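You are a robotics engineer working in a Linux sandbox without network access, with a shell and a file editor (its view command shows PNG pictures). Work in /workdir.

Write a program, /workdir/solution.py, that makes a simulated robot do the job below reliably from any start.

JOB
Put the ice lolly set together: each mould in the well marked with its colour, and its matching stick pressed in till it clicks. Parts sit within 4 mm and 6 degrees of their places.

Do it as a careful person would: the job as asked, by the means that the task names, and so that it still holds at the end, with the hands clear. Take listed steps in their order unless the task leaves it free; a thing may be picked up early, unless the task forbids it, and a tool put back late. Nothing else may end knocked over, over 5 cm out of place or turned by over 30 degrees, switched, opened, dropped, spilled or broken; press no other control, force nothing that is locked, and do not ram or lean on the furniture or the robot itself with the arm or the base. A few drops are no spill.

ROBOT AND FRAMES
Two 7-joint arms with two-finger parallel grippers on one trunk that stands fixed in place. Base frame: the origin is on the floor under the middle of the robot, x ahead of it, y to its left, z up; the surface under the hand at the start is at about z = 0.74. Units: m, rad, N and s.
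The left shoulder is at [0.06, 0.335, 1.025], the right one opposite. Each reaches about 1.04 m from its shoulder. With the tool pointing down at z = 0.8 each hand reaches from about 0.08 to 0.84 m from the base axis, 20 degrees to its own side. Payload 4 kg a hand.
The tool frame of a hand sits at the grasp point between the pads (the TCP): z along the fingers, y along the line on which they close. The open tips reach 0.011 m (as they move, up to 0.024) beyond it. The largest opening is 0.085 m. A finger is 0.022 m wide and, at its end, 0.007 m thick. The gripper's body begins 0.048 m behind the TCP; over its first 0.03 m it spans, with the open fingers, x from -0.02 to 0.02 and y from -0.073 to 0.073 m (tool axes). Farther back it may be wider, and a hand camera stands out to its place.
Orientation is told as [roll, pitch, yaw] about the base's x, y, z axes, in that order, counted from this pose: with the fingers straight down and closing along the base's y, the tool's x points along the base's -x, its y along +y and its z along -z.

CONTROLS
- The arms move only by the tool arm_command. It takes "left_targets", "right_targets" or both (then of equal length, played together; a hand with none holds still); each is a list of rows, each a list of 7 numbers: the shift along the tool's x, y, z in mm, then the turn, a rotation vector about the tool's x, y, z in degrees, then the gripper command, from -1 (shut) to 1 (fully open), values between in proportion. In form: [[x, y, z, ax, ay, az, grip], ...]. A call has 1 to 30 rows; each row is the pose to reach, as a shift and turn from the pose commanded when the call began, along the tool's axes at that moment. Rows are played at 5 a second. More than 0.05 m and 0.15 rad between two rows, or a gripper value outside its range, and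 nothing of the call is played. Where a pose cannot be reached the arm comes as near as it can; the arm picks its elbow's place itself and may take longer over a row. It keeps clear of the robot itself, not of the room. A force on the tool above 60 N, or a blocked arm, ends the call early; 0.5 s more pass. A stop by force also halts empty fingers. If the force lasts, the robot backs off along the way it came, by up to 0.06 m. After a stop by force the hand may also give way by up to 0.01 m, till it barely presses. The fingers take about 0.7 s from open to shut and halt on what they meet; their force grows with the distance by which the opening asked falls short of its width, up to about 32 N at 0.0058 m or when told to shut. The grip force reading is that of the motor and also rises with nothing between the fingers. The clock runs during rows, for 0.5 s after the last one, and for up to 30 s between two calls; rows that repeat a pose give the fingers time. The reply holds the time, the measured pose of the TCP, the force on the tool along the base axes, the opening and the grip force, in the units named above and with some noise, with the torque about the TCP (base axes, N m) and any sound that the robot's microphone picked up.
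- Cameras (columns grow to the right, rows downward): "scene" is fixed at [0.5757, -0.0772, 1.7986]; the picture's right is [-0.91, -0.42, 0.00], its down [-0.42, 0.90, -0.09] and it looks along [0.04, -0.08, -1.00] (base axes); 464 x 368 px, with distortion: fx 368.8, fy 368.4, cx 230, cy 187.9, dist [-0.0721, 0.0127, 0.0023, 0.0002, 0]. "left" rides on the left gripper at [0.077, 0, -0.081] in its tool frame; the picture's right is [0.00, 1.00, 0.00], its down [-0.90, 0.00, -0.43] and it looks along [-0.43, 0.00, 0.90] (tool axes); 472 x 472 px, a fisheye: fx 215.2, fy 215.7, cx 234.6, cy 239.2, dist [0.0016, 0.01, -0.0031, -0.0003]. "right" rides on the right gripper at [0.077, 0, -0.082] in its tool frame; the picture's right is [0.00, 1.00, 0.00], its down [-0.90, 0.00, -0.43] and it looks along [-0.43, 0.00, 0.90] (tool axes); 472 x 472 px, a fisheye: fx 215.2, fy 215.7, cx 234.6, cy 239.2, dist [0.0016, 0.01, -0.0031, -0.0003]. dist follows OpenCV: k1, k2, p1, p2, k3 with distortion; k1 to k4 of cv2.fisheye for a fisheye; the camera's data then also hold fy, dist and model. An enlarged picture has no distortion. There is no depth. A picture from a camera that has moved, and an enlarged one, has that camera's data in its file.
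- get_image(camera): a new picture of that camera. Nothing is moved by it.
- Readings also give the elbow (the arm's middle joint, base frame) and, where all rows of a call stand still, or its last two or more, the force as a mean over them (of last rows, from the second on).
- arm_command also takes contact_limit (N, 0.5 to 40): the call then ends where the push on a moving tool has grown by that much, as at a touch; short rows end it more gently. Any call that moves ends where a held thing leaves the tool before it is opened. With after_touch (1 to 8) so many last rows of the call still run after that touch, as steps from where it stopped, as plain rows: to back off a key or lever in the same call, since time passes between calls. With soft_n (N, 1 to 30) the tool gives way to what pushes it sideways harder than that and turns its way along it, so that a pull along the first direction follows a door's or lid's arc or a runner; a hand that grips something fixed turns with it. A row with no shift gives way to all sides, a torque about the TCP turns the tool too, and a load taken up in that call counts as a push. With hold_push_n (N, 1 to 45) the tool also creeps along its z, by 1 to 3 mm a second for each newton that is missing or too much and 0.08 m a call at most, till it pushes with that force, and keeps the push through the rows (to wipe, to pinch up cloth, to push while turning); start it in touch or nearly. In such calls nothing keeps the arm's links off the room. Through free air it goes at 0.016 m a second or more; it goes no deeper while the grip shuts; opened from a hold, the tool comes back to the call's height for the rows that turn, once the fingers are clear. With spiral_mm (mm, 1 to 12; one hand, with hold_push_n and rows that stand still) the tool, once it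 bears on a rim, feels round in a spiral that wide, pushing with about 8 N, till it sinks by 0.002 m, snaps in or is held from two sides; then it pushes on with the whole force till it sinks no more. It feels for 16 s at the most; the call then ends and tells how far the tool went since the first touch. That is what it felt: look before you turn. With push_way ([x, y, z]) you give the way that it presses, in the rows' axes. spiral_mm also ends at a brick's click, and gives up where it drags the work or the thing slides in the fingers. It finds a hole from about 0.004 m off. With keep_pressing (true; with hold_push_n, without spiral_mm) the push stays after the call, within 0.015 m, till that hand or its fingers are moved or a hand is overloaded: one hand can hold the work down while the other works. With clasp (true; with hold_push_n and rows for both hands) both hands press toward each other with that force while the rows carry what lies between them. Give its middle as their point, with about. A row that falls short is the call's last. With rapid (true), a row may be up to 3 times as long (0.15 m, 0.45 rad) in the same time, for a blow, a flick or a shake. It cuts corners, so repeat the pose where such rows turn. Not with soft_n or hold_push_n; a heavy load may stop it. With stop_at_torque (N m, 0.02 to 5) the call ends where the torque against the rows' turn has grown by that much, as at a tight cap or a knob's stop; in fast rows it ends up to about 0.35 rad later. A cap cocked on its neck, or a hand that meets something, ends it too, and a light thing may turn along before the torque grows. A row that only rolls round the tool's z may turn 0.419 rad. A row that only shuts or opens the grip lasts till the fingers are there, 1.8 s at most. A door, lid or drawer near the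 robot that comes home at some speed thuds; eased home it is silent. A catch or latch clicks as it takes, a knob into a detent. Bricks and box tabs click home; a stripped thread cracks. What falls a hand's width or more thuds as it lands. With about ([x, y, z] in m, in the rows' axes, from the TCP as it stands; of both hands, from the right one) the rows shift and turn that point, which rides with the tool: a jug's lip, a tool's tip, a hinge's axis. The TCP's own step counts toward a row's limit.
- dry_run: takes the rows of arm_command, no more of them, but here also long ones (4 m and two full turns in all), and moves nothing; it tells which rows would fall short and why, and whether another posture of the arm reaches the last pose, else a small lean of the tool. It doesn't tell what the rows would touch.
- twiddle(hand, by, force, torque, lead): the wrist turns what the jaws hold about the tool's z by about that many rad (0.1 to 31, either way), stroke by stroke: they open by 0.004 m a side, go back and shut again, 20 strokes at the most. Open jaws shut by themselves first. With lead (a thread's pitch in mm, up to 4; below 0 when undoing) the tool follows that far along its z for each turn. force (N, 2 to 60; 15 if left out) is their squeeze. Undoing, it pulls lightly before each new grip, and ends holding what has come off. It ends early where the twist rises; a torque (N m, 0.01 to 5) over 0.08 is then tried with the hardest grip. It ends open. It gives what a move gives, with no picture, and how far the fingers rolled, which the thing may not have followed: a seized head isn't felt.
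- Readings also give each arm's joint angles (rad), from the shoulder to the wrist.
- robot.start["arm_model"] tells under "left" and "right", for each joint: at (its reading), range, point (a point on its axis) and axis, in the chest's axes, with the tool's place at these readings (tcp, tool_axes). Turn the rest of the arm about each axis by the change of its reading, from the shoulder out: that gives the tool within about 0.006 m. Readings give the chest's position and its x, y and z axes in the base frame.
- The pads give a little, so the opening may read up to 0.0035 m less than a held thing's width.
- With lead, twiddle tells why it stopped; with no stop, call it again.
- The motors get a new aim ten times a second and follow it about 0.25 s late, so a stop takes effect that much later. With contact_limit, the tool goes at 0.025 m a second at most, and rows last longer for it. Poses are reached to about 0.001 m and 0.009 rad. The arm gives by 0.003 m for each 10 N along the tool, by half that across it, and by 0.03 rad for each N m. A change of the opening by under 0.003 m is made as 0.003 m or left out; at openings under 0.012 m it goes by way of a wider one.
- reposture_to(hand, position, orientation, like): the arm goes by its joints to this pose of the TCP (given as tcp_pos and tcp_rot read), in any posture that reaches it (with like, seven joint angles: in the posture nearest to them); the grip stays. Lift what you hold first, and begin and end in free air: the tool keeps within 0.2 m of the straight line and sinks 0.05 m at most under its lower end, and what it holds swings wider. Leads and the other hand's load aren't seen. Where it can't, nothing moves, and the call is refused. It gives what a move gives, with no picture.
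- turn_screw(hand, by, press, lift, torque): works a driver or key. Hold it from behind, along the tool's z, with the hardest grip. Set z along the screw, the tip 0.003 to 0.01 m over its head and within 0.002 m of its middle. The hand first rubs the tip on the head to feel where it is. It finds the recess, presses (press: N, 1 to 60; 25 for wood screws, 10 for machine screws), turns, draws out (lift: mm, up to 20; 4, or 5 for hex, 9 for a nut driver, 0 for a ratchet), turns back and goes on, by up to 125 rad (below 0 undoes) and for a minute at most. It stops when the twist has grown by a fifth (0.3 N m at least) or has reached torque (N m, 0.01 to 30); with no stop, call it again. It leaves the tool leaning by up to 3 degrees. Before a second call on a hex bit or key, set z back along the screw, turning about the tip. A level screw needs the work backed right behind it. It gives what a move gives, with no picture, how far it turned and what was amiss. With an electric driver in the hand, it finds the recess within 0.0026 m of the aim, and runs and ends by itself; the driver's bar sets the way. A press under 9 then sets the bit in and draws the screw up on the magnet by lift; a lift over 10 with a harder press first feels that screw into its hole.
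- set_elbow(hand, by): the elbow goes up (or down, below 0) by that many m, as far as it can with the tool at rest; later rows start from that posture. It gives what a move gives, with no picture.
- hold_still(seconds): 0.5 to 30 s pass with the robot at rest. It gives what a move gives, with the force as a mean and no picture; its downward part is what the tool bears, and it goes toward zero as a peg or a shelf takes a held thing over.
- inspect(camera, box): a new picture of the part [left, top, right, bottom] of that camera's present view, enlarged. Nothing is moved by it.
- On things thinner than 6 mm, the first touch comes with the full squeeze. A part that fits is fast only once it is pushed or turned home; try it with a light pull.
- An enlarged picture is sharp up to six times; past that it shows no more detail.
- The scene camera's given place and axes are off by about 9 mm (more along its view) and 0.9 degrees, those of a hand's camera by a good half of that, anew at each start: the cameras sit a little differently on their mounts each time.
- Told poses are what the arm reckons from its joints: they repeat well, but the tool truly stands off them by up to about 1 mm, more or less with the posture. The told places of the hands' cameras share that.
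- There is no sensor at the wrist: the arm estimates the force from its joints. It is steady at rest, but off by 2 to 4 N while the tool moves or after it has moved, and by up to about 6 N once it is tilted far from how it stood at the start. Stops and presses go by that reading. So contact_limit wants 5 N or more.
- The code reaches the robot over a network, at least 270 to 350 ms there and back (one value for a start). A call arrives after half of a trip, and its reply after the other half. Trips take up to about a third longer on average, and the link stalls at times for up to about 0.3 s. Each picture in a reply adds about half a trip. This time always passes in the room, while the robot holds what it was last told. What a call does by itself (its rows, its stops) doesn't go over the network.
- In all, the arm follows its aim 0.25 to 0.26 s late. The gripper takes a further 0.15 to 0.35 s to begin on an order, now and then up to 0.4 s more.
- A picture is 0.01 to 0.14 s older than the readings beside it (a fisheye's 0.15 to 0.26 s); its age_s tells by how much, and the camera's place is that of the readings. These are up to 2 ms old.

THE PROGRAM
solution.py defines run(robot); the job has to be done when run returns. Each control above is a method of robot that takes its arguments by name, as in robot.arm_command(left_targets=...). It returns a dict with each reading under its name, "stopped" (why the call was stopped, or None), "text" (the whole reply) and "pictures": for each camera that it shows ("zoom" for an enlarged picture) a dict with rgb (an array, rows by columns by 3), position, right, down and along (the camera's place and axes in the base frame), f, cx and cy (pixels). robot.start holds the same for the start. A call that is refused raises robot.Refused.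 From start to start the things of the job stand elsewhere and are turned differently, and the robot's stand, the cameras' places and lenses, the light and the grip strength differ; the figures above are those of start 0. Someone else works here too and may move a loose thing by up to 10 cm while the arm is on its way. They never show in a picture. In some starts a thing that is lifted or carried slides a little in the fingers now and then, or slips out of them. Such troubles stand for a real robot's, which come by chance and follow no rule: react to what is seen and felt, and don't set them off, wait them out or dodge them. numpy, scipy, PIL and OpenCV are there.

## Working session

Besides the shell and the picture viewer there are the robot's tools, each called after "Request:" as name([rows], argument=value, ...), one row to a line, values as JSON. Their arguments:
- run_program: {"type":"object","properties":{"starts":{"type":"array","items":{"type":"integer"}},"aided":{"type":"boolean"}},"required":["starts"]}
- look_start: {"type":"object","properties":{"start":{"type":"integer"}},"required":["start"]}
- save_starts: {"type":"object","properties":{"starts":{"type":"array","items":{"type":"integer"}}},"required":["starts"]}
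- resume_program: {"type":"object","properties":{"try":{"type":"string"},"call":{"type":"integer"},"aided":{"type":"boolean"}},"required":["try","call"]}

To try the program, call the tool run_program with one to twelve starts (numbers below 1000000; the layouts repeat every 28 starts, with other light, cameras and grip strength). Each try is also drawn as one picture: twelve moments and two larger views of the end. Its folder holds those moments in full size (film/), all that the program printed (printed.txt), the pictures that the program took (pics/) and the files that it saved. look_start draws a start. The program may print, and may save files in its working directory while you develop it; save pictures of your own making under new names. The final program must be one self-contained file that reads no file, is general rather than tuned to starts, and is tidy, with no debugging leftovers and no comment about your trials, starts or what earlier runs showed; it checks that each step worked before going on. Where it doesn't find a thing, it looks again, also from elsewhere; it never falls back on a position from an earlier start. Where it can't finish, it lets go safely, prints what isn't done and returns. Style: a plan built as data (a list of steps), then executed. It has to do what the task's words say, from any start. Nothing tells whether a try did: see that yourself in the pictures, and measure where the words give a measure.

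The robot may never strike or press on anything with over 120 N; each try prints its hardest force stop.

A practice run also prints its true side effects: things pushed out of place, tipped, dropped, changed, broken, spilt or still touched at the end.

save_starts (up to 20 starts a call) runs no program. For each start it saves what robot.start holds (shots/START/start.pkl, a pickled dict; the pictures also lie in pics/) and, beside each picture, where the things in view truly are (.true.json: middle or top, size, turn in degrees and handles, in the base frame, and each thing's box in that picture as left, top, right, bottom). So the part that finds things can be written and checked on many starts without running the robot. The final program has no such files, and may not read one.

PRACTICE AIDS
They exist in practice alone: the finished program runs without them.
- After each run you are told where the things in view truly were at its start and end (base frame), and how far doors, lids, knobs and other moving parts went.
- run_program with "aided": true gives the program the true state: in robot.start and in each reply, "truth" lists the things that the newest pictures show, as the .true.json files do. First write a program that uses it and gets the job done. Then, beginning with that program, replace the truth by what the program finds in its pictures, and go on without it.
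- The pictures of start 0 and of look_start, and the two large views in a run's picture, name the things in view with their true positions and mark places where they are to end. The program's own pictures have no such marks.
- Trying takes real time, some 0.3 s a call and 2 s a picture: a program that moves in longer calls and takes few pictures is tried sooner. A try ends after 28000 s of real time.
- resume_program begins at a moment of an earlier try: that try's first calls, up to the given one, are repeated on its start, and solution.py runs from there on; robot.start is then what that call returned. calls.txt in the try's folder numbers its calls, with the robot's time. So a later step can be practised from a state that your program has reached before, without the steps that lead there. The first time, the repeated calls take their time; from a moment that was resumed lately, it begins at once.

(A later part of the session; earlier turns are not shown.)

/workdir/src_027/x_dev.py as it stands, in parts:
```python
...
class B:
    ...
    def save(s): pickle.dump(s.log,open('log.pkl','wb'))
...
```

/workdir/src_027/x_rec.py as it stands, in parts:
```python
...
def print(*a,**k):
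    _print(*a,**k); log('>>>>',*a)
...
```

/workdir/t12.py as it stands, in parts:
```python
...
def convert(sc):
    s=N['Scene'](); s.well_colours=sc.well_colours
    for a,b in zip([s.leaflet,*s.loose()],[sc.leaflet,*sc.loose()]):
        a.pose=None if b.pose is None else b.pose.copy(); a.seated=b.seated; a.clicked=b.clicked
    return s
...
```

Request:
run_program(starts=[296567,400224,425262,107015,802861,496191,183609,230293,827422,633198,293504,379666], aided=false)

```text
start 296567: the program ran to its end; ended at 1187 s after 542 calls; force stops 0; side effects: none; picture: runs/030_start296567/film.png
truly, at the start (base frame, m): lolly stand middle [0.423, -0.109, 0.76], turned -120.0 degrees; red lolly mould middle [0.707, -0.025, 0.782], turned -153.0 degrees; orange lolly mould middle [0.334, -0.394, 0.782], turned -104.0 degrees; yellow lolly mould middle [0.508, 0.071, 0.782], turned 104.0 degrees; green lolly mould middle [0.62, -0.018, 0.782], turned 25.0 degrees; blue lolly mould middle [0.713, 0.265, 0.782], turned 88.0 degrees; purple lolly mould middle [0.466, -0.298, 0.782], turned -98.0 degrees; red lolly stick middle [0.707, -0.264, 0.76], turned 31.0 degrees; orange lolly stick middle [0.611, 0.186, 0.76], turned -84.0 degrees; yellow lolly stick middle [0.566, 0.302, 0.8], turned -113.0 degrees; green lolly stick middle [0.42, -0.535, 0.76], turned -154.0 degrees; blue lolly stick middle [0.566, -0.35, 0.76], turned -105.0 degrees; purple lolly stick middle [0.556, 0.461, 0.76], turned -48.0 degrees; stick holder middle [0.573, 0.341, 0.772], turned -89.0 degrees
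truly, at the end (base frame, m): lolly stand middle [0.423, -0.11, 0.76], turned -120.0 degrees; red lolly mould middle [0.434, -0.03, 0.786], turned 60.0 degrees; orange lolly mould middle [0.397, -0.096, 0.786], turned -120.0 degrees; yellow lolly mould middle [0.359, -0.161, 0.786], turned 60.0 degrees; green lolly mould middle [0.491, -0.063, 0.786], turned -120.0 degrees; blue lolly mould middle [0.454, -0.128, 0.786], turned 60.0 degrees; purple lolly mould middle [0.418, -0.193, 0.786], turned -120.0 degrees; red lolly stick middle [0.434, -0.03, 0.819], turned 60.0 degrees; orange lolly stick middle [0.397, -0.096, 0.819], turned 61.0 degrees; yellow lolly stick middle [0.359, -0.161, 0.819], turned -120.0 degrees; green lolly stick middle [0.491, -0.064, 0.819], turned 60.0 degrees; blue lolly stick middle [0.454, -0.129, 0.819], turned 61.0 degrees; purple lolly stick middle [0.418, -0.193, 0.819], turned 60.0 degrees; stick holder middle [0.56, -0.53, 0.772], turned -90.0 degrees
All moulds are in their wells, and all sticks clicked in.

start 400224: the program ran to its end; ended at 1384 s after 643 calls; force stops 0; side effects: none; picture: runs/030_start400224/film.png
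truly, at the start (base frame, m): lolly stand middle [0.562, -0.228, 0.76], turned -2.0 degrees; red lolly mould middle [0.502, 0.026, 0.782], turned 106.0 degrees; orange lolly mould middle [0.466, -0.349, 0.782], turned -54.0 degrees; yellow lolly mould middle [0.458, -0.56, 0.782], turned 178.0 degrees; green lolly mould middle [0.685, -0.028, 0.782], turned 72.0 degrees; blue lolly mould middle [0.36, 0.041, 0.782], turned -21.0 degrees; purple lolly mould middle [0.356, -0.59, 0.782], turned 83.0 degrees; red lolly stick middle [0.476, -0.466, 0.76], turned 117.0 degrees; orange lolly stick middle [0.501, 0.12, 0.76], turned -104.0 degrees; yellow lolly stick middle [0.362, -0.144, 0.76], turned 146.0 degrees; green lolly stick middle [0.753, -0.552, 0.76], turned 134.0 degrees; blue lolly stick middle [0.599, -0.491, 0.76], turned 63.0 degrees; purple lolly stick middle [0.742, 0.087, 0.76], turned 114.0 degrees; stick holder middle [0.56, -0.68, 0.772], turned -90.0 degrees; stick holder middle [0.56, 0.2, 0.772], turned -90.0 degrees
truly, at the end (base frame, m): lolly stand middle [0.562, -0.229, 0.76], turned -2.0 degrees; red lolly mould middle [0.486, -0.256, 0.786], turned 178.0 degrees; orange lolly mould middle [0.562, -0.26, 0.786], turned -2.0 degrees; yellow lolly mould middle [0.636, -0.263, 0.786], turned 178.0 degrees; green lolly mould middle [0.489, -0.19, 0.786], turned -2.0 degrees; blue lolly mould middle [0.564, -0.194, 0.786], turned 178.0 degrees; purple lolly mould middle [0.639, -0.197, 0.786], turned -2.0 degrees; red lolly stick middle [0.486, -0.256, 0.819], turned 178.0 degrees; orange lolly stick middle [0.562, -0.26, 0.819], turned -2.0 degrees; yellow lolly stick middle [0.637, -0.263, 0.819], turned -3.0 degrees; green lolly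 stick middle [0.489, -0.19, 0.819], turned -2.0 degrees; blue lolly stick middle [0.565, -0.194, 0.819], turned -3.0 degrees; purple lolly stick middle [0.64, -0.197, 0.819], turned -2.0 degrees; stick holder middle [0.56, -0.68, 0.772], turned -90.0 degrees
All moulds are in their wells, and all sticks clicked in.

start 425262: the program ran to its end; ended at 1597 s after 708 calls; force stops 0; side effects: none; picture: runs/030_start425262/film.png
truly, at the start (base frame, m): lolly stand middle [0.705, -0.087, 0.76], turned -34.0 degrees; red lolly mould middle [0.507, 0.088, 0.782], turned -126.0 degrees; orange lolly mould middle [0.581, -0.272, 0.782], turned 65.0 degrees; yellow lolly mould middle [0.604, -0.389, 0.782], turned 111.0 degrees; green lolly mould middle [0.446, 0.189, 0.782], turned 124.0 degrees; blue lolly mould middle [0.811, 0.282, 0.782], turned 7.0 degrees; purple lolly mould middle [0.471, -0.07, 0.782], turned -99.0 degrees; red lolly stick middle [0.722, -0.328, 0.76], turned 6.0 degrees; orange lolly stick middle [0.545, 0.221, 0.76], turned -122.0 degrees; yellow lolly stick middle [0.743, 0.432, 0.76], turned 111.0 degrees; green lolly stick middle [0.489, -0.23, 0.76], turned 130.0 degrees; blue lolly stick middle [0.451, -0.576, 0.76], turned 58.0 degrees; purple lolly stick middle [0.795, 0.141, 0.76], turned -125.0 degrees; stick holder middle [0.66, 0.35, 0.772], turned -90.0 degrees
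truly, at the end (base frame, m): lolly stand middle [0.707, -0.087, 0.76], turned -34.0 degrees; red lolly mould middle [0.628, -0.071, 0.786], turned 146.0 degrees; orange lolly mould middle [0.691, -0.112, 0.786], turned -34.0 degrees; yellow lolly mould middle [0.753, -0.154, 0.786], turned 147.0 degrees; green lolly mould middle [0.665, -0.016, 0.786], turned -34.0 degrees; blue lolly mould middle [0.728, -0.056, 0.787], turned -34.0 degrees; purple lolly mould middle [0.79, -0.098, 0.786], turned -34.0 degrees; red lolly stick middle [0.629, -0.071, 0.819], turned 146.0 degrees; orange lolly stick middle [0.691, -0.112, 0.819], turned 146.0 degrees; yellow lolly stick middle [0.754, -0.154, 0.819], turned 147.0 degrees; green lolly stick middle [0.665, -0.016, 0.819], turned 147.0 degrees; blue lolly stick middle [0.731, -0.052, 0.82], turned 146.0 degrees; purple lolly stick middle [0.79, -0.099, 0.819], turned -34.0 degrees
seat stick red: the red stick slipped out of the fingers
All moulds are in their wells, and all sticks clicked in.

start 107015: the program ran to its end; ended at 1465 s after 675 calls; force stops 0; side effects: none; picture: runs/030_start107015/film.png
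truly, at the start (base frame, m): lolly stand middle [0.654, -0.067, 0.76], turned -11.0 degrees; red lolly mould middle [0.633, 0.162, 0.782], turned 134.0 degrees; orange lolly mould middle [0.642, -0.205, 0.782], turned 155.0 degrees; yellow lolly mould middle [0.646, -0.335, 0.782], turned -5.0 degrees; green lolly mould middle [0.529, 0.176, 0.782], turned 111.0 degrees; blue lolly mould middle [0.438, -0.098, 0.782], turned 132.0 degrees; purple lolly mould middle [0.374, -0.356, 0.782], turned 102.0 degrees; red lolly stick middle [0.792, -0.448, 0.76], turned 7.0 degrees; orange lolly stick middle [0.738, 0.133, 0.76], turned 167.0 degrees; yellow lolly stick middle [0.576, 0.285, 0.76], turned -110.0 degrees; green lolly stick middle [0.812, -0.298, 0.76], turned 13.0 degrees; blue lolly stick middle [0.533, -0.223, 0.76], turned 177.0 degrees; purple lolly stick middle [0.723, 0.205, 0.76], turned -178.0 degrees; stick holder middle [0.56, 0.4, 0.772], turned -90.0 degrees; stick holder middle [0.56, -0.48, 0.772], turned -90.0 degrees
truly, at the end (base frame, m): lolly stand middle [0.655, -0.067, 0.76], turned -11.0 degrees; red lolly mould middle [0.576, -0.082, 0.786], turned 169.0 degrees; orange lolly mould middle [0.65, -0.096, 0.786], turned 169.0 degrees; yellow lolly mould middle [0.723, -0.11, 0.786], turned -11.0 degrees; green lolly mould middle [0.589, -0.016, 0.786], turned -12.0 degrees; blue lolly mould middle [0.663, -0.032, 0.786], turned -11.0 degrees; purple lolly mould middle [0.736, -0.045, 0.786], turned -11.0 degrees; red lolly stick middle [0.577, -0.082, 0.819], turned 170.0 degrees; orange lolly stick middle [0.65, -0.097, 0.819], turned -12.0 degrees; yellow lolly stick middle [0.724, -0.11, 0.819], turned 169.0 degrees; green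 lolly stick middle [0.59, -0.017, 0.819], turned -12.0 degrees; blue lolly stick middle [0.663, -0.032, 0.819], turned 169.0 degrees; purple lolly stick middle [0.737, -0.045, 0.819], turned 169.0 degrees; stick holder middle [0.56, -0.48, 0.772], turned -90.0 degrees; stick holder middle [0.56, 0.4, 0.772], turned -90.0 degrees
seat stick orange: the orange stick slipped out of the fingers
All moulds are in their wells, and all sticks clicked in.

start 802861: the program ran to its end; ended at 1444 s after 685 calls; force stops 0; side effects: none; picture: runs/030_start802861/film.png
truly, at the start (base frame, m): lolly stand middle [0.469, -0.095, 0.76], turned -169.0 degrees; red lolly mould middle [0.784, 0.039, 0.782], turned 89.0 degrees; orange lolly mould middle [0.604, -0.256, 0.782], turned -16.0 degrees; yellow lolly mould middle [0.7, -0.279, 0.782], turned 70.0 degrees; green lolly mould middle [0.653, 0.048, 0.782], turned 81.0 degrees; blue lolly mould middle [0.659, -0.12, 0.782], turned 41.0 degrees; purple lolly mould middle [0.448, 0.057, 0.782], turned -8.0 degrees; red lolly stick middle [0.503, -0.277, 0.76], turned 9.0 degrees; orange lolly stick middle [0.558, 0.171, 0.76], turned -82.0 degrees; yellow lolly stick middle [0.733, 0.309, 0.76], turned -90.0 degrees; green lolly stick middle [0.757, -0.379, 0.76], turned 133.0 degrees; blue lolly stick middle [0.384, -0.346, 0.76], turned 40.0 degrees; purple lolly stick middle [0.647, 0.454, 0.76], turned -171.0 degrees; stick holder middle [0.56, 0.35, 0.772], turned -90.0 degrees
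truly, at the end (base frame, m): lolly stand middle [0.469, -0.095, 0.76], turned -169.0 degrees; red lolly mould middle [0.538, -0.052, 0.786], turned -169.0 degrees; orange lolly mould middle [0.463, -0.066, 0.786], turned 11.0 degrees; yellow lolly mould middle [0.39, -0.079, 0.786], turned 11.0 degrees; green lolly mould middle [0.55, -0.116, 0.786], turned 11.0 degrees; blue lolly mould middle [0.476, -0.131, 0.786], turned 11.0 degrees; purple lolly mould middle [0.403, -0.144, 0.786], turned 11.0 degrees; red lolly stick middle [0.538, -0.052, 0.819], turned -169.0 degrees; orange lolly stick middle [0.464, -0.066, 0.819], turned -169.0 degrees; yellow lolly stick middle [0.39, -0.079, 0.819], turned -169.0 degrees; green lolly stick middle [0.551, -0.116, 0.819], turned -170.0 degrees; blue lolly stick middle [0.476, -0.131, 0.819], turned -169.0 degrees; purple lolly stick middle [0.403, -0.144, 0.819], turned -169.0 degrees; stick holder middle [0.56, -0.53, 0.772], turned -90.0 degrees
seat stick red: the red stick slipped out of the fingers
seat stick green: the green stick slipped out of the fingers
All moulds are in their wells, and all sticks clicked in.

start 496191: the program ran to its end; ended at 1405 s after 680 calls; force stops 0; side effects: none; picture: runs/030_start496191/film.png
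truly, at the start (base frame, m): lolly stand middle [0.724, -0.343, 0.76], turned -4.0 degrees; red lolly mould middle [0.553, -0.219, 0.782], turned -65.0 degrees; orange lolly mould middle [0.546, -0.474, 0.782], turned -178.0 degrees; yellow lolly mould middle [0.691, -0.146, 0.782], turned 126.0 degrees; green lolly mould middle [0.525, -0.289, 0.782], turned -98.0 degrees; blue lolly mould middle [0.411, -0.366, 0.782], turned -4.0 degrees; purple lolly mould middle [0.555, -0.402, 0.782], turned -10.0 degrees; red lolly stick middle [0.683, -0.522, 0.76], turned 111.0 degrees; orange lolly stick middle [0.677, -0.031, 0.76], turned 27.0 degrees; yellow lolly stick middle [0.35, 0.168, 0.76], turned -8.0 degrees; green lolly stick middle [0.365, -0.549, 0.76], turned -109.0 degrees; blue lolly stick middle [0.586, -0.822, 0.76], turned 33.0 degrees; purple lolly stick middle [0.791, 0.187, 0.76], turned -69.0 degrees; stick holder middle [0.56, -0.68, 0.772], turned -90.0 degrees; stick holder middle [0.56, 0.2, 0.772], turned -90.0 degrees
truly, at the end (base frame, m): lolly stand middle [0.726, -0.343, 0.76], turned -5.0 degrees; red lolly mould middle [0.649, -0.367, 0.786], turned -4.0 degrees; orange lolly mould middle [0.724, -0.373, 0.786], turned 175.0 degrees; yellow lolly mould middle [0.798, -0.379, 0.786], turned 176.0 degrees; green lolly mould middle [0.654, -0.301, 0.786], turned -4.0 degrees; blue lolly mould middle [0.729, -0.308, 0.786], turned 176.0 degrees; purple lolly mould middle [0.803, -0.313, 0.786], turned -4.0 degrees; red lolly stick middle [0.649, -0.367, 0.819], turned 176.0 degrees; orange lolly stick middle [0.724, -0.373, 0.819], turned 175.0 degrees; yellow lolly stick middle [0.799, -0.379, 0.819], turned 176.0 degrees; green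 lolly stick middle [0.654, -0.301, 0.819], turned 176.0 degrees; blue lolly stick middle [0.729, -0.308, 0.819], turned 175.0 degrees; purple lolly stick middle [0.804, -0.313, 0.819], turned -4.0 degrees; stick holder middle [0.56, -0.68, 0.772], turned -90.0 degrees
All moulds are in their wells, and all sticks clicked in.

start 183609: the program ran to its end; ended at 1534 s after 714 calls; force stops 0; side effects: none; picture: runs/030_start183609/film.png
truly, at the start (base frame, m): lolly stand middle [0.466, -0.371, 0.76], turned -110.0 degrees; red lolly mould middle [0.534, -0.187, 0.782], turned 110.0 degrees; orange lolly mould middle [0.4, -0.569, 0.782], turned 86.0 degrees; yellow lolly mould middle [0.691, -0.305, 0.782], turned -92.0 degrees; green lolly mould middle [0.623, -0.038, 0.782], turned -64.0 degrees; blue lolly mould middle [0.492, 0.069, 0.782], turned -116.0 degrees; purple lolly mould middle [0.662, -0.235, 0.782], turned 131.0 degrees; red lolly stick middle [0.7, -0.393, 0.76], turned -87.0 degrees; orange lolly stick middle [0.432, -0.114, 0.76], turned 64.0 degrees; yellow lolly stick middle [0.336, 0.094, 0.76], turned -91.0 degrees; green lolly stick middle [0.773, -0.663, 0.76], turned 20.0 degrees; blue lolly stick middle [0.672, -0.506, 0.76], turned -89.0 degrees; purple lolly stick middle [0.592, 0.313, 0.76], turned 169.0 degrees; stick holder middle [0.56, 0.2, 0.772], turned -90.0 degrees; stick holder middle [0.56, -0.68, 0.772], turned -90.0 degrees
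truly, at the end (base frame, m): lolly stand middle [0.466, -0.371, 0.76], turned -110.0 degrees; red lolly mould middle [0.465, -0.29, 0.786], turned 70.0 degrees; orange lolly mould middle [0.439, -0.36, 0.786], turned 70.0 degrees; yellow lolly mould middle [0.412, -0.43, 0.786], turned -111.0 degrees; green lolly mould middle [0.527, -0.312, 0.786], turned -110.0 degrees; blue lolly mould middle [0.501, -0.383, 0.786], turned -110.0 degrees; purple lolly mould middle [0.475, -0.454, 0.786], turned -110.0 degrees; red lolly stick middle [0.465, -0.29, 0.819], turned 70.0 degrees; orange lolly stick middle [0.439, -0.36, 0.819], turned -110.0 degrees; yellow lolly stick middle [0.412, -0.431, 0.819], turned -110.0 degrees; green lolly stick middle [0.527, -0.313, 0.819], turned 70.0 degrees; blue lolly stick middle [0.501, -0.383, 0.819], turned 71.0 degrees; purple lolly stick middle [0.475, -0.453, 0.819], turned 70.0 degrees; stick holder middle [0.56, -0.68, 0.772], turned -90.0 degrees
seat stick green: the wood holder is not where it was
All moulds are in their wells, and all sticks clicked in.

start 230293: the program ran to its end; ended at 1399 s after 618 calls; force stops 0; side effects: none; picture: runs/030_start230293/film.png
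truly, at the start (base frame, m): lolly stand middle [0.666, -0.167, 0.76], turned 29.0 degrees; red lolly mould middle [0.756, 0.009, 0.782], turned 4.0 degrees; orange lolly mould middle [0.62, -0.421, 0.782], turned 37.0 degrees; yellow lolly mould middle [0.406, -0.222, 0.782], turned -81.0 degrees; green lolly mould middle [0.642, 0.168, 0.782], turned -170.0 degrees; blue lolly mould middle [0.438, -0.034, 0.782], turned -121.0 degrees; purple lolly mould middle [0.666, -0.33, 0.782], turned 11.0 degrees; red lolly stick middle [0.541, -0.659, 0.76], turned -95.0 degrees; orange lolly stick middle [0.53, 0.397, 0.76], turned 54.0 degrees; yellow lolly stick middle [0.507, 0.106, 0.76], turned 139.0 degrees; green lolly stick middle [0.767, -0.478, 0.76], turned -16.0 degrees; blue lolly stick middle [0.483, -0.426, 0.76], turned 72.0 degrees; purple lolly stick middle [0.648, 0.022, 0.76], turned 109.0 degrees; stick holder middle [0.61, -0.58, 0.772], turned -90.0 degrees; stick holder middle [0.61, 0.3, 0.772], turned -90.0 degrees
truly, at the end (base frame, m): lolly stand middle [0.667, -0.167, 0.76], turned 29.0 degrees; red lolly mould middle [0.615, -0.229, 0.786], turned 28.0 degrees; orange lolly mould middle [0.682, -0.194, 0.786], turned 29.0 degrees; yellow lolly mould middle [0.748, -0.158, 0.786], turned 29.0 degrees; green lolly mould middle [0.585, -0.172, 0.786], turned -152.0 degrees; blue lolly mould middle [0.65, -0.136, 0.786], turned -152.0 degrees; purple lolly mould middle [0.717, -0.1, 0.786], turned 29.0 degrees; red lolly stick middle [0.616, -0.229, 0.819], turned 28.0 degrees; orange lolly stick middle [0.683, -0.193, 0.819], turned 28.0 degrees; yellow lolly stick middle [0.749, -0.158, 0.819], turned 29.0 degrees; green lolly stick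 middle [0.585, -0.172, 0.819], turned 28.0 degrees; blue lolly stick middle [0.651, -0.136, 0.819], turned 28.0 degrees; purple lolly stick middle [0.717, -0.099, 0.819], turned 29.0 degrees; stick holder middle [0.61, -0.58, 0.772], turned -90.0 degrees
All moulds are in their wells, and all sticks clicked in.

start 827422: the program ran to its end; ended at 1425 s after 661 calls; force stops 0; side effects: none; picture: runs/030_start827422/film.png
truly, at the start (base frame, m): lolly stand middle [0.606, -0.125, 0.76], turned 94.0 degrees; red lolly mould middle [0.744, -0.194, 0.782], turned 73.0 degrees; orange lolly mould middle [0.65, -0.307, 0.782], turned -63.0 degrees; yellow lolly mould middle [0.517, -0.366, 0.782], turned 45.0 degrees; green lolly mould middle [0.62, 0.066, 0.782], turned -117.0 degrees; blue lolly mould middle [0.754, -0.111, 0.782], turned -99.0 degrees; purple lolly mould middle [0.456, 0.031, 0.782], turned 68.0 degrees; red lolly stick middle [0.58, -0.441, 0.76], turned 90.0 degrees; orange lolly stick middle [0.705, 0.279, 0.76], turned -90.0 degrees; yellow lolly stick middle [0.573, 0.187, 0.76], turned -84.0 degrees; green lolly stick middle [0.642, -0.643, 0.76], turned -100.0 degrees; blue lolly stick middle [0.715, -0.489, 0.76], turned 77.0 degrees; purple lolly stick middle [0.404, 0.265, 0.76], turned -88.0 degrees; stick holder middle [0.61, 0.35, 0.772], turned -90.0 degrees; stick holder middle [0.61, -0.53, 0.772], turned -90.0 degrees
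truly, at the end (base frame, m): lolly stand middle [0.606, -0.125, 0.76], turned 94.0 degrees; red lolly mould middle [0.642, -0.198, 0.786], turned 95.0 degrees; orange lolly mould middle [0.636, -0.122, 0.786], turned 94.0 degrees; yellow lolly mould middle [0.631, -0.048, 0.786], turned 94.0 degrees; green lolly mould middle [0.577, -0.203, 0.786], turned -86.0 degrees; blue lolly mould middle [0.571, -0.128, 0.786], turned -86.0 degrees; purple lolly mould middle [0.565, -0.054, 0.786], turned 94.0 degrees; red lolly stick middle [0.642, -0.198, 0.819], turned 95.0 degrees; orange lolly stick middle [0.636, -0.122, 0.819], turned 94.0 degrees; yellow lolly stick middle [0.631, -0.048, 0.819], turned 94.0 degrees; green lolly stick middle [0.577, -0.204, 0.819], turned 94.0 degrees; blue lolly stick middle [0.571, -0.129, 0.819], turned 94.0 degrees; purple lolly stick middle [0.566, -0.055, 0.819], turned 94.0 degrees; stick holder middle [0.61, -0.53, 0.772], turned -90.0 degrees
All moulds are in their wells, and all sticks clicked in.

start 633198: the program ran to its end; ended at 1360 s after 642 calls; force stops 0; side effects: none; picture: runs/030_start633198/film.png
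truly, at the start (base frame, m): lolly stand middle [0.695, -0.128, 0.76], turned 87.0 degrees; red lolly mould middle [0.567, -0.007, 0.782], turned 12.0 degrees; orange lolly mould middle [0.505, -0.238, 0.782], turned 11.0 degrees; yellow lolly mould middle [0.484, -0.151, 0.782], turned -56.0 degrees; green lolly mould middle [0.621, 0.219, 0.782], turned -76.0 degrees; blue lolly mould middle [0.766, 0.196, 0.782], turned 114.0 degrees; purple lolly mould middle [0.563, -0.139, 0.782], turned -45.0 degrees; red lolly stick middle [0.515, -0.341, 0.76], turned 91.0 degrees; orange lolly stick middle [0.516, 0.316, 0.76], turned 104.0 degrees; yellow lolly stick middle [0.456, 0.202, 0.76], turned -4.0 degrees; green lolly stick middle [0.482, -0.62, 0.76], turned -90.0 degrees; blue lolly stick middle [0.357, -0.387, 0.76], turned 92.0 degrees; purple lolly stick middle [0.349, 0.01, 0.76], turned 25.0 degrees; stick holder middle [0.56, -0.53, 0.772], turned -90.0 degrees; stick holder middle [0.499, 0.386, 0.772], turned -80.0 degrees
truly, at the end (base frame, m): lolly stand middle [0.697, -0.129, 0.76], turned 87.0 degrees; red lolly mould middle [0.723, -0.206, 0.786], turned 87.0 degrees; orange lolly mould middle [0.727, -0.13, 0.786], turned 87.0 degrees; yellow lolly mould middle [0.731, -0.056, 0.786], turned -93.0 degrees; green lolly mould middle [0.657, -0.201, 0.786], turned -93.0 degrees; blue lolly mould middle [0.661, -0.127, 0.786], turned 87.0 degrees; purple lolly mould middle [0.665, -0.052, 0.786], turned -93.0 degrees; red lolly stick middle [0.723, -0.206, 0.819], turned 87.0 degrees; orange lolly stick middle [0.727, -0.13, 0.819], turned 87.0 degrees; yellow lolly stick middle [0.731, -0.056, 0.819], turned 87.0 degrees; green lolly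 stick middle [0.657, -0.201, 0.819], turned 87.0 degrees; blue lolly stick middle [0.661, -0.127, 0.819], turned 87.0 degrees; purple lolly stick middle [0.665, -0.052, 0.819], turned 87.0 degrees; stick holder middle [0.56, -0.53, 0.772], turned -90.0 degrees; stick holder middle [0.499, 0.386, 0.772], turned -80.0 degrees
All moulds are in their wells, and all sticks clicked in.

start 293504: the program ran to its end; ended at 1400 s after 634 calls; force stops 0; side effects: none; picture: runs/030_start293504/film.png
truly, at the start (base frame, m): lolly stand middle [0.559, -0.091, 0.76], turned -89.0 degrees; red lolly mould middle [0.755, 0.047, 0.782], turned 133.0 degrees; orange lolly mould middle [0.318, -0.399, 0.782], turned 12.0 degrees; yellow lolly mould middle [0.674, -0.053, 0.782], turned 58.0 degrees; green lolly mould middle [0.486, 0.087, 0.782], turned -7.0 degrees; blue lolly mould middle [0.388, 0.218, 0.782], turned -23.0 degrees; purple lolly mould middle [0.401, -0.184, 0.782], turned -99.0 degrees; red lolly stick middle [0.371, -0.28, 0.76], turned -72.0 degrees; orange lolly stick middle [0.579, 0.159, 0.76], turned -104.0 degrees; yellow lolly stick middle [0.555, 0.472, 0.76], turned -149.0 degrees; green lolly stick middle [0.652, -0.288, 0.76], turned 93.0 degrees; blue lolly stick middle [0.422, -0.403, 0.76], turned -90.0 degrees; purple lolly stick middle [0.42, 0.368, 0.76], turned 148.0 degrees; stick holder middle [0.56, 0.35, 0.772], turned -90.0 degrees
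truly, at the end (base frame, m): lolly stand middle [0.56, -0.093, 0.76], turned -89.0 degrees; red lolly mould middle [0.529, -0.019, 0.786], turned 91.0 degrees; orange lolly mould middle [0.53, -0.093, 0.786], turned -89.0 degrees; yellow lolly mould middle [0.531, -0.169, 0.786], turned 90.0 degrees; green lolly mould middle [0.596, -0.018, 0.786], turned -89.0 degrees; blue lolly mould middle [0.596, -0.093, 0.786], turned 91.0 degrees; purple lolly mould middle [0.597, -0.168, 0.786], turned -89.0 degrees; red lolly stick middle [0.529, -0.018, 0.819], turned 90.0 degrees; orange lolly stick middle [0.53, -0.092, 0.819], turned 90.0 degrees; yellow lolly stick middle [0.531, -0.169, 0.819], turned 90.0 degrees; green lolly stick middle [0.596, -0.018, 0.819], turned 91.0 degrees; blue lolly stick middle [0.596, -0.094, 0.819], turned 91.0 degrees; purple lolly stick middle [0.597, -0.169, 0.819], turned 91.0 degrees; stick holder middle [0.56, -0.53, 0.772], turned -90.0 degrees
All moulds are in their wells, and all sticks clicked in.

start 379666: the program ran to its end; ended at 1507 s after 666 calls; force stops 0; side effects: none; picture: runs/030_start379666/film.png
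truly, at the start (base frame, m): lolly stand middle [0.669, -0.172, 0.76], turned -76.0 degrees; red lolly mould middle [0.429, -0.154, 0.782], turned -139.0 degrees; orange lolly mould middle [0.756, -0.547, 0.782], turned 127.0 degrees; yellow lolly mould middle [0.451, -0.429, 0.782], turned -106.0 degrees; green lolly mould middle [0.728, -0.361, 0.782], turned 32.0 degrees; blue lolly mould middle [0.584, 0.09, 0.782], turned -178.0 degrees; purple lolly mould middle [0.376, -0.491, 0.782], turned 112.0 degrees; red lolly stick middle [0.588, -0.454, 0.76], turned -74.0 degrees; orange lolly stick middle [0.76, 0.049, 0.76], turned 27.0 degrees; yellow lolly stick middle [0.416, -0.058, 0.76], turned -83.0 degrees; green lolly stick middle [0.486, -0.606, 0.8], turned 54.0 degrees; blue lolly stick middle [0.813, -0.682, 0.76], turned 109.0 degrees; purple lolly stick middle [0.446, 0.252, 0.76], turned 162.0 degrees; stick holder middle [0.61, 0.25, 0.772], turned -90.0 degrees; stick holder middle [0.584, -0.608, 0.772], turned -84.0 degrees
truly, at the end (base frame, m): lolly stand middle [0.67, -0.171, 0.76], turned -76.0 degrees; red lolly mould middle [0.623, -0.106, 0.786], turned -76.0 degrees; orange lolly mould middle [0.64, -0.178, 0.786], turned -76.0 degrees; yellow lolly mould middle [0.659, -0.25, 0.786], turned -76.0 degrees; green lolly mould middle [0.686, -0.09, 0.786], turned 104.0 degrees; blue lolly mould middle [0.705, -0.163, 0.786], turned 104.0 degrees; purple lolly mould middle [0.723, -0.235, 0.786], turned -76.0 degrees; red lolly stick middle [0.622, -0.106, 0.819], turned 105.0 degrees; orange lolly stick middle [0.64, -0.177, 0.819], turned 104.0 degrees; yellow lolly stick middle [0.659, -0.25, 0.819], turned 104.0 degrees;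 green lolly stick middle [0.686, -0.089, 0.819], turned 104.0 degrees; blue lolly stick middle [0.705, -0.163, 0.819], turned 104.0 degrees; purple lolly stick middle [0.723, -0.235, 0.819], turned 104.0 degrees; stick holder middle [0.585, -0.608, 0.772], turned -84.0 degrees
All moulds are in their wells, and all sticks clicked in.
```

```bash
cd /workdir; ls runs/030_start425262/pics/*.png | sed 's/.*\///' | tail -75 | tr '\n' ' '; python3 - <<'E'
from PIL import Image
import glob
d='runs/030_start425262'
ps=sorted(glob.glob(d+'/pics/*.png'),key=lambda s:int(s.split('/')[-1].split('_')[0]))[-4:]
W=Image.new('RGB',(1200,1200))
for i,p in enumerate(ps):
    im=Image.open(p).convert('RGB')
    if 'zoom' not in p: im=im.crop((120,80,360,320))
    W.paste(im.resize((600,600),Image.LANCZOS),(i%2*600,i//2*600))
W.save('v/a.png')
E
```

```text
495_right.png 496_zoom.png 498_zoom.png 503_zoom.png 508_right.png 509_zoom.png 510_zoom.png 511_zoom.png 513_zoom.png 514_zoom.png 522_zoom.png 532_left.png 533_zoom.png 535_zoom.png 540_zoom.png 544_left.png 545_zoom.png 553_zoom.png 565_right.png 566_zoom.png 568_zoom.png 573_zoom.png 581_right.png 582_zoom.png 583_zoom.png 584_zoom.png 586_zoom.png 587_zoom.png 595_zoom.png 604_left.png 605_zoom.png 607_zoom.png 612_zoom.png 616_left.png 617_zoom.png 623_zoom.png 632_right.png 633_zoom.png 635_zoom.png 640_zoom.png 647_right.png 648_zoom.png 649_zoom.png 650_zoom.png 652_zoom.png 653_zoom.png 660_zoom.png 665_right.png 666_zoom.png 669_zoom.png 674_zoom.png 678_right.png 679_zoom.png 685_zoom.png 693_right.png 694_zoom.png 696_zoom.png 701_zoom.png 708_right.png 711_right.png 717_right.png 724_right.png 725_zoom.png 727_zoom.png 732_zoom.png 738_right.png 739_zoom.png 740_zoom.png 741_zoom.png 743_zoom.png 744_zoom.png 751_zoom.png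 756_right.png 762_right.png 767_right.png 
```

View /workdir/v/a.png

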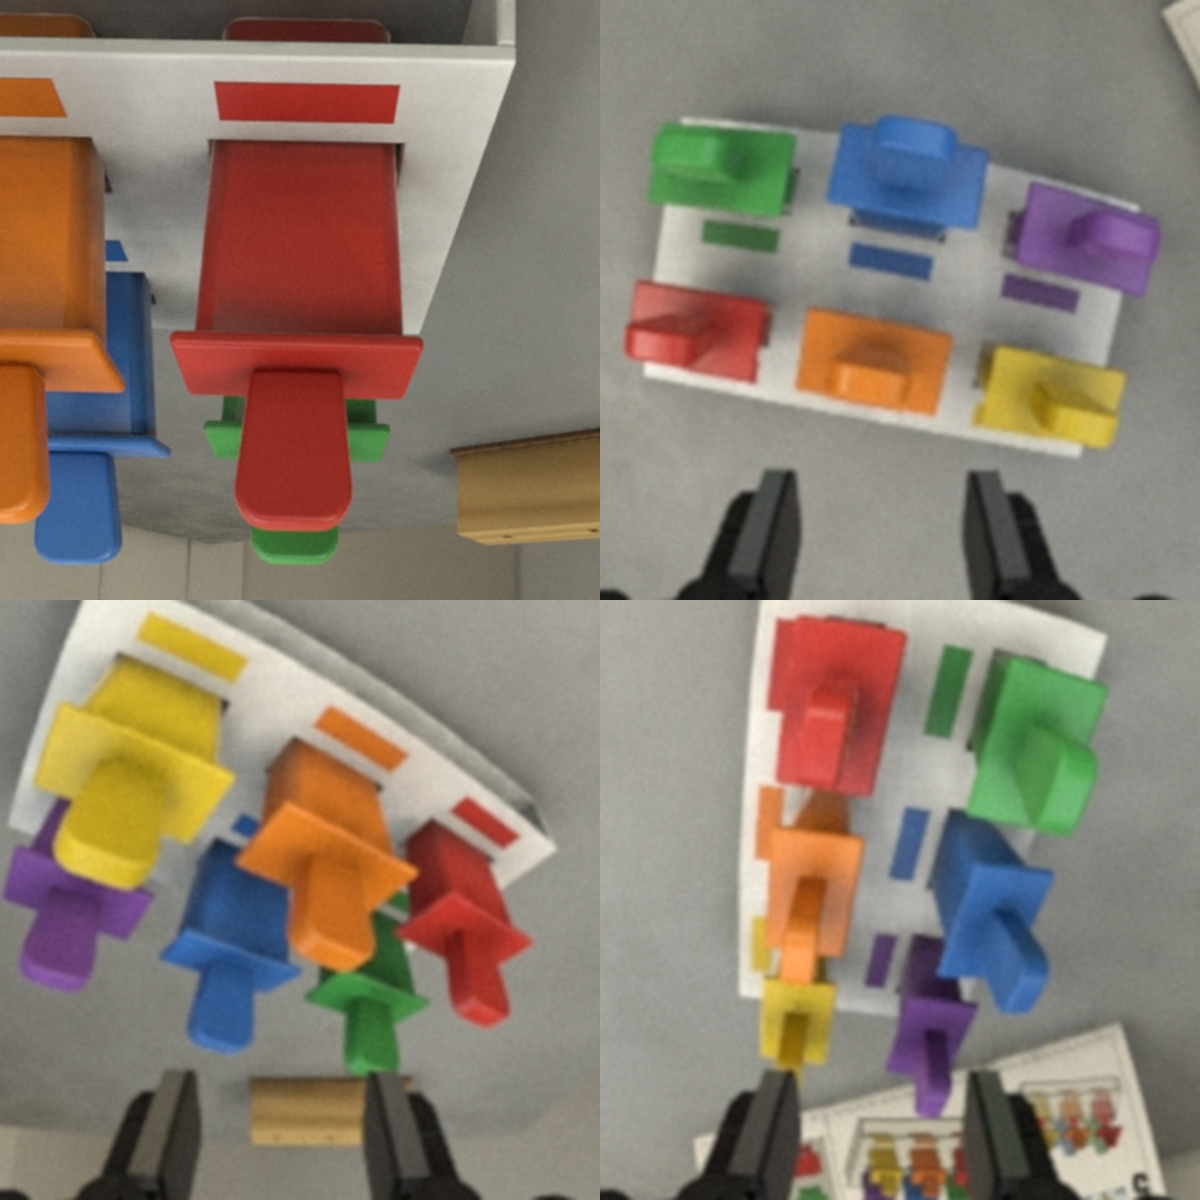

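```bash
cd /workdir && python3 - <<'E'
from PIL import Image,ImageDraw
import glob
d='runs/030_start425262'
ps=sorted(glob.glob(d+'/pics/*.png'),key=lambda s:int(s.split('/')[-1].split('_')[0]))
ps=[p for p in ps if 395<int(p.split('/')[-1].split('_')[0])<745]
print(len(ps))
W=Image.new('RGB',(12*165,((len(ps)+11)//12)*165))
for i,p in enumerate(ps):
    im=Image.open(p).convert('RGB').resize((165,165),Image.LANCZOS); ImageDraw.Draw(im).text((2,2),p.split('/')[-1][:-4],fill='white')
    W.paste(im,(i%12*165,i//12*165))
W.save('v/a.png')
E
cat runs/030_start425262/pics/756_right.json; cat off.py | head -40
```

```text
100
{"position": [0.7104, -0.0788, 1.0399], "right": [0.922, -0.3873, -0.0017], "down": [-0.3751, -0.8941, 0.2447], "along": [-0.0964, -0.225, -0.9696], "f": 215.2, "cx": 234.6, "cy": 239.2, "fy": 215.7, "dist": [0.0016, 0.01, -0.0031, -0.0003], "model": "fisheye", "age_s": 0.18}"""offline: present code on recorded pictures. prep(run,start) -> job after the preparation; views(job,L,a,b)"""
from rp import *
exec(source())
import time,sys,traceback
exec(open('/workdir/src/x_rec.py').read().split('_print=print')[0])
def prep(run,start):
    r=Replay(run,start); job=Job(r)
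    try:
        for s in PREPARATION[:3]: attempt(job,s)
        attempt(job,('locate',))
    except End as e: print(e)
    return job,r.L
def views(job,L,a,b):
    out=[]
    for n,kw,o in L[a:b+1]:
        if n=='get_image':
            h=kw['camera']; job.body.readings.update(o)
            class Rb:
                def get_image(s,camera): return o
            job.body.robot=Rb(); out.append(job.body.look(h))
    return out
def truth(L,upto):
    T={}
    for n,kw,o in L[:upto+1]:
        if isinstance(o,dict):
            for t in o.get('truth',[]): T[t['name']]=t
    return T
def set_seated(job,T):
    sc=job.scene
    for p in sc.parts.values():
        t=T.get('%s lolly %s'%(p.colour,p.kind)); w=sc.well(p.colour)
        if t and np.linalg.norm(np.array(t['centre'][:2])-w[:2,3])<.02 and t['tilt']<20: p.pose,p.seated,p.clicked=w,True,True
def report(job,T,names):
    sc=job.scene
    for p in sc.parts.values():
        if p.colour in names:
            t=T['%s lolly %s'%(p.colour,p.kind)]
            if p.pose is None: print('  ',p,None,t['centre'],t['tilt']); continue
            c=carry(p.pose,[0,0,-.0425 if p.kind=='mould' else -.010])
            print('  ',p,'seated' if p.seated else 'started' if sc.started(p) else '','err',((c-t['centre'])*1000).round(1),'tilt %.0f/%.0f'%(np.degrees(np.arccos(min(1,p.pose[2,2]))),t['tilt']))
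```

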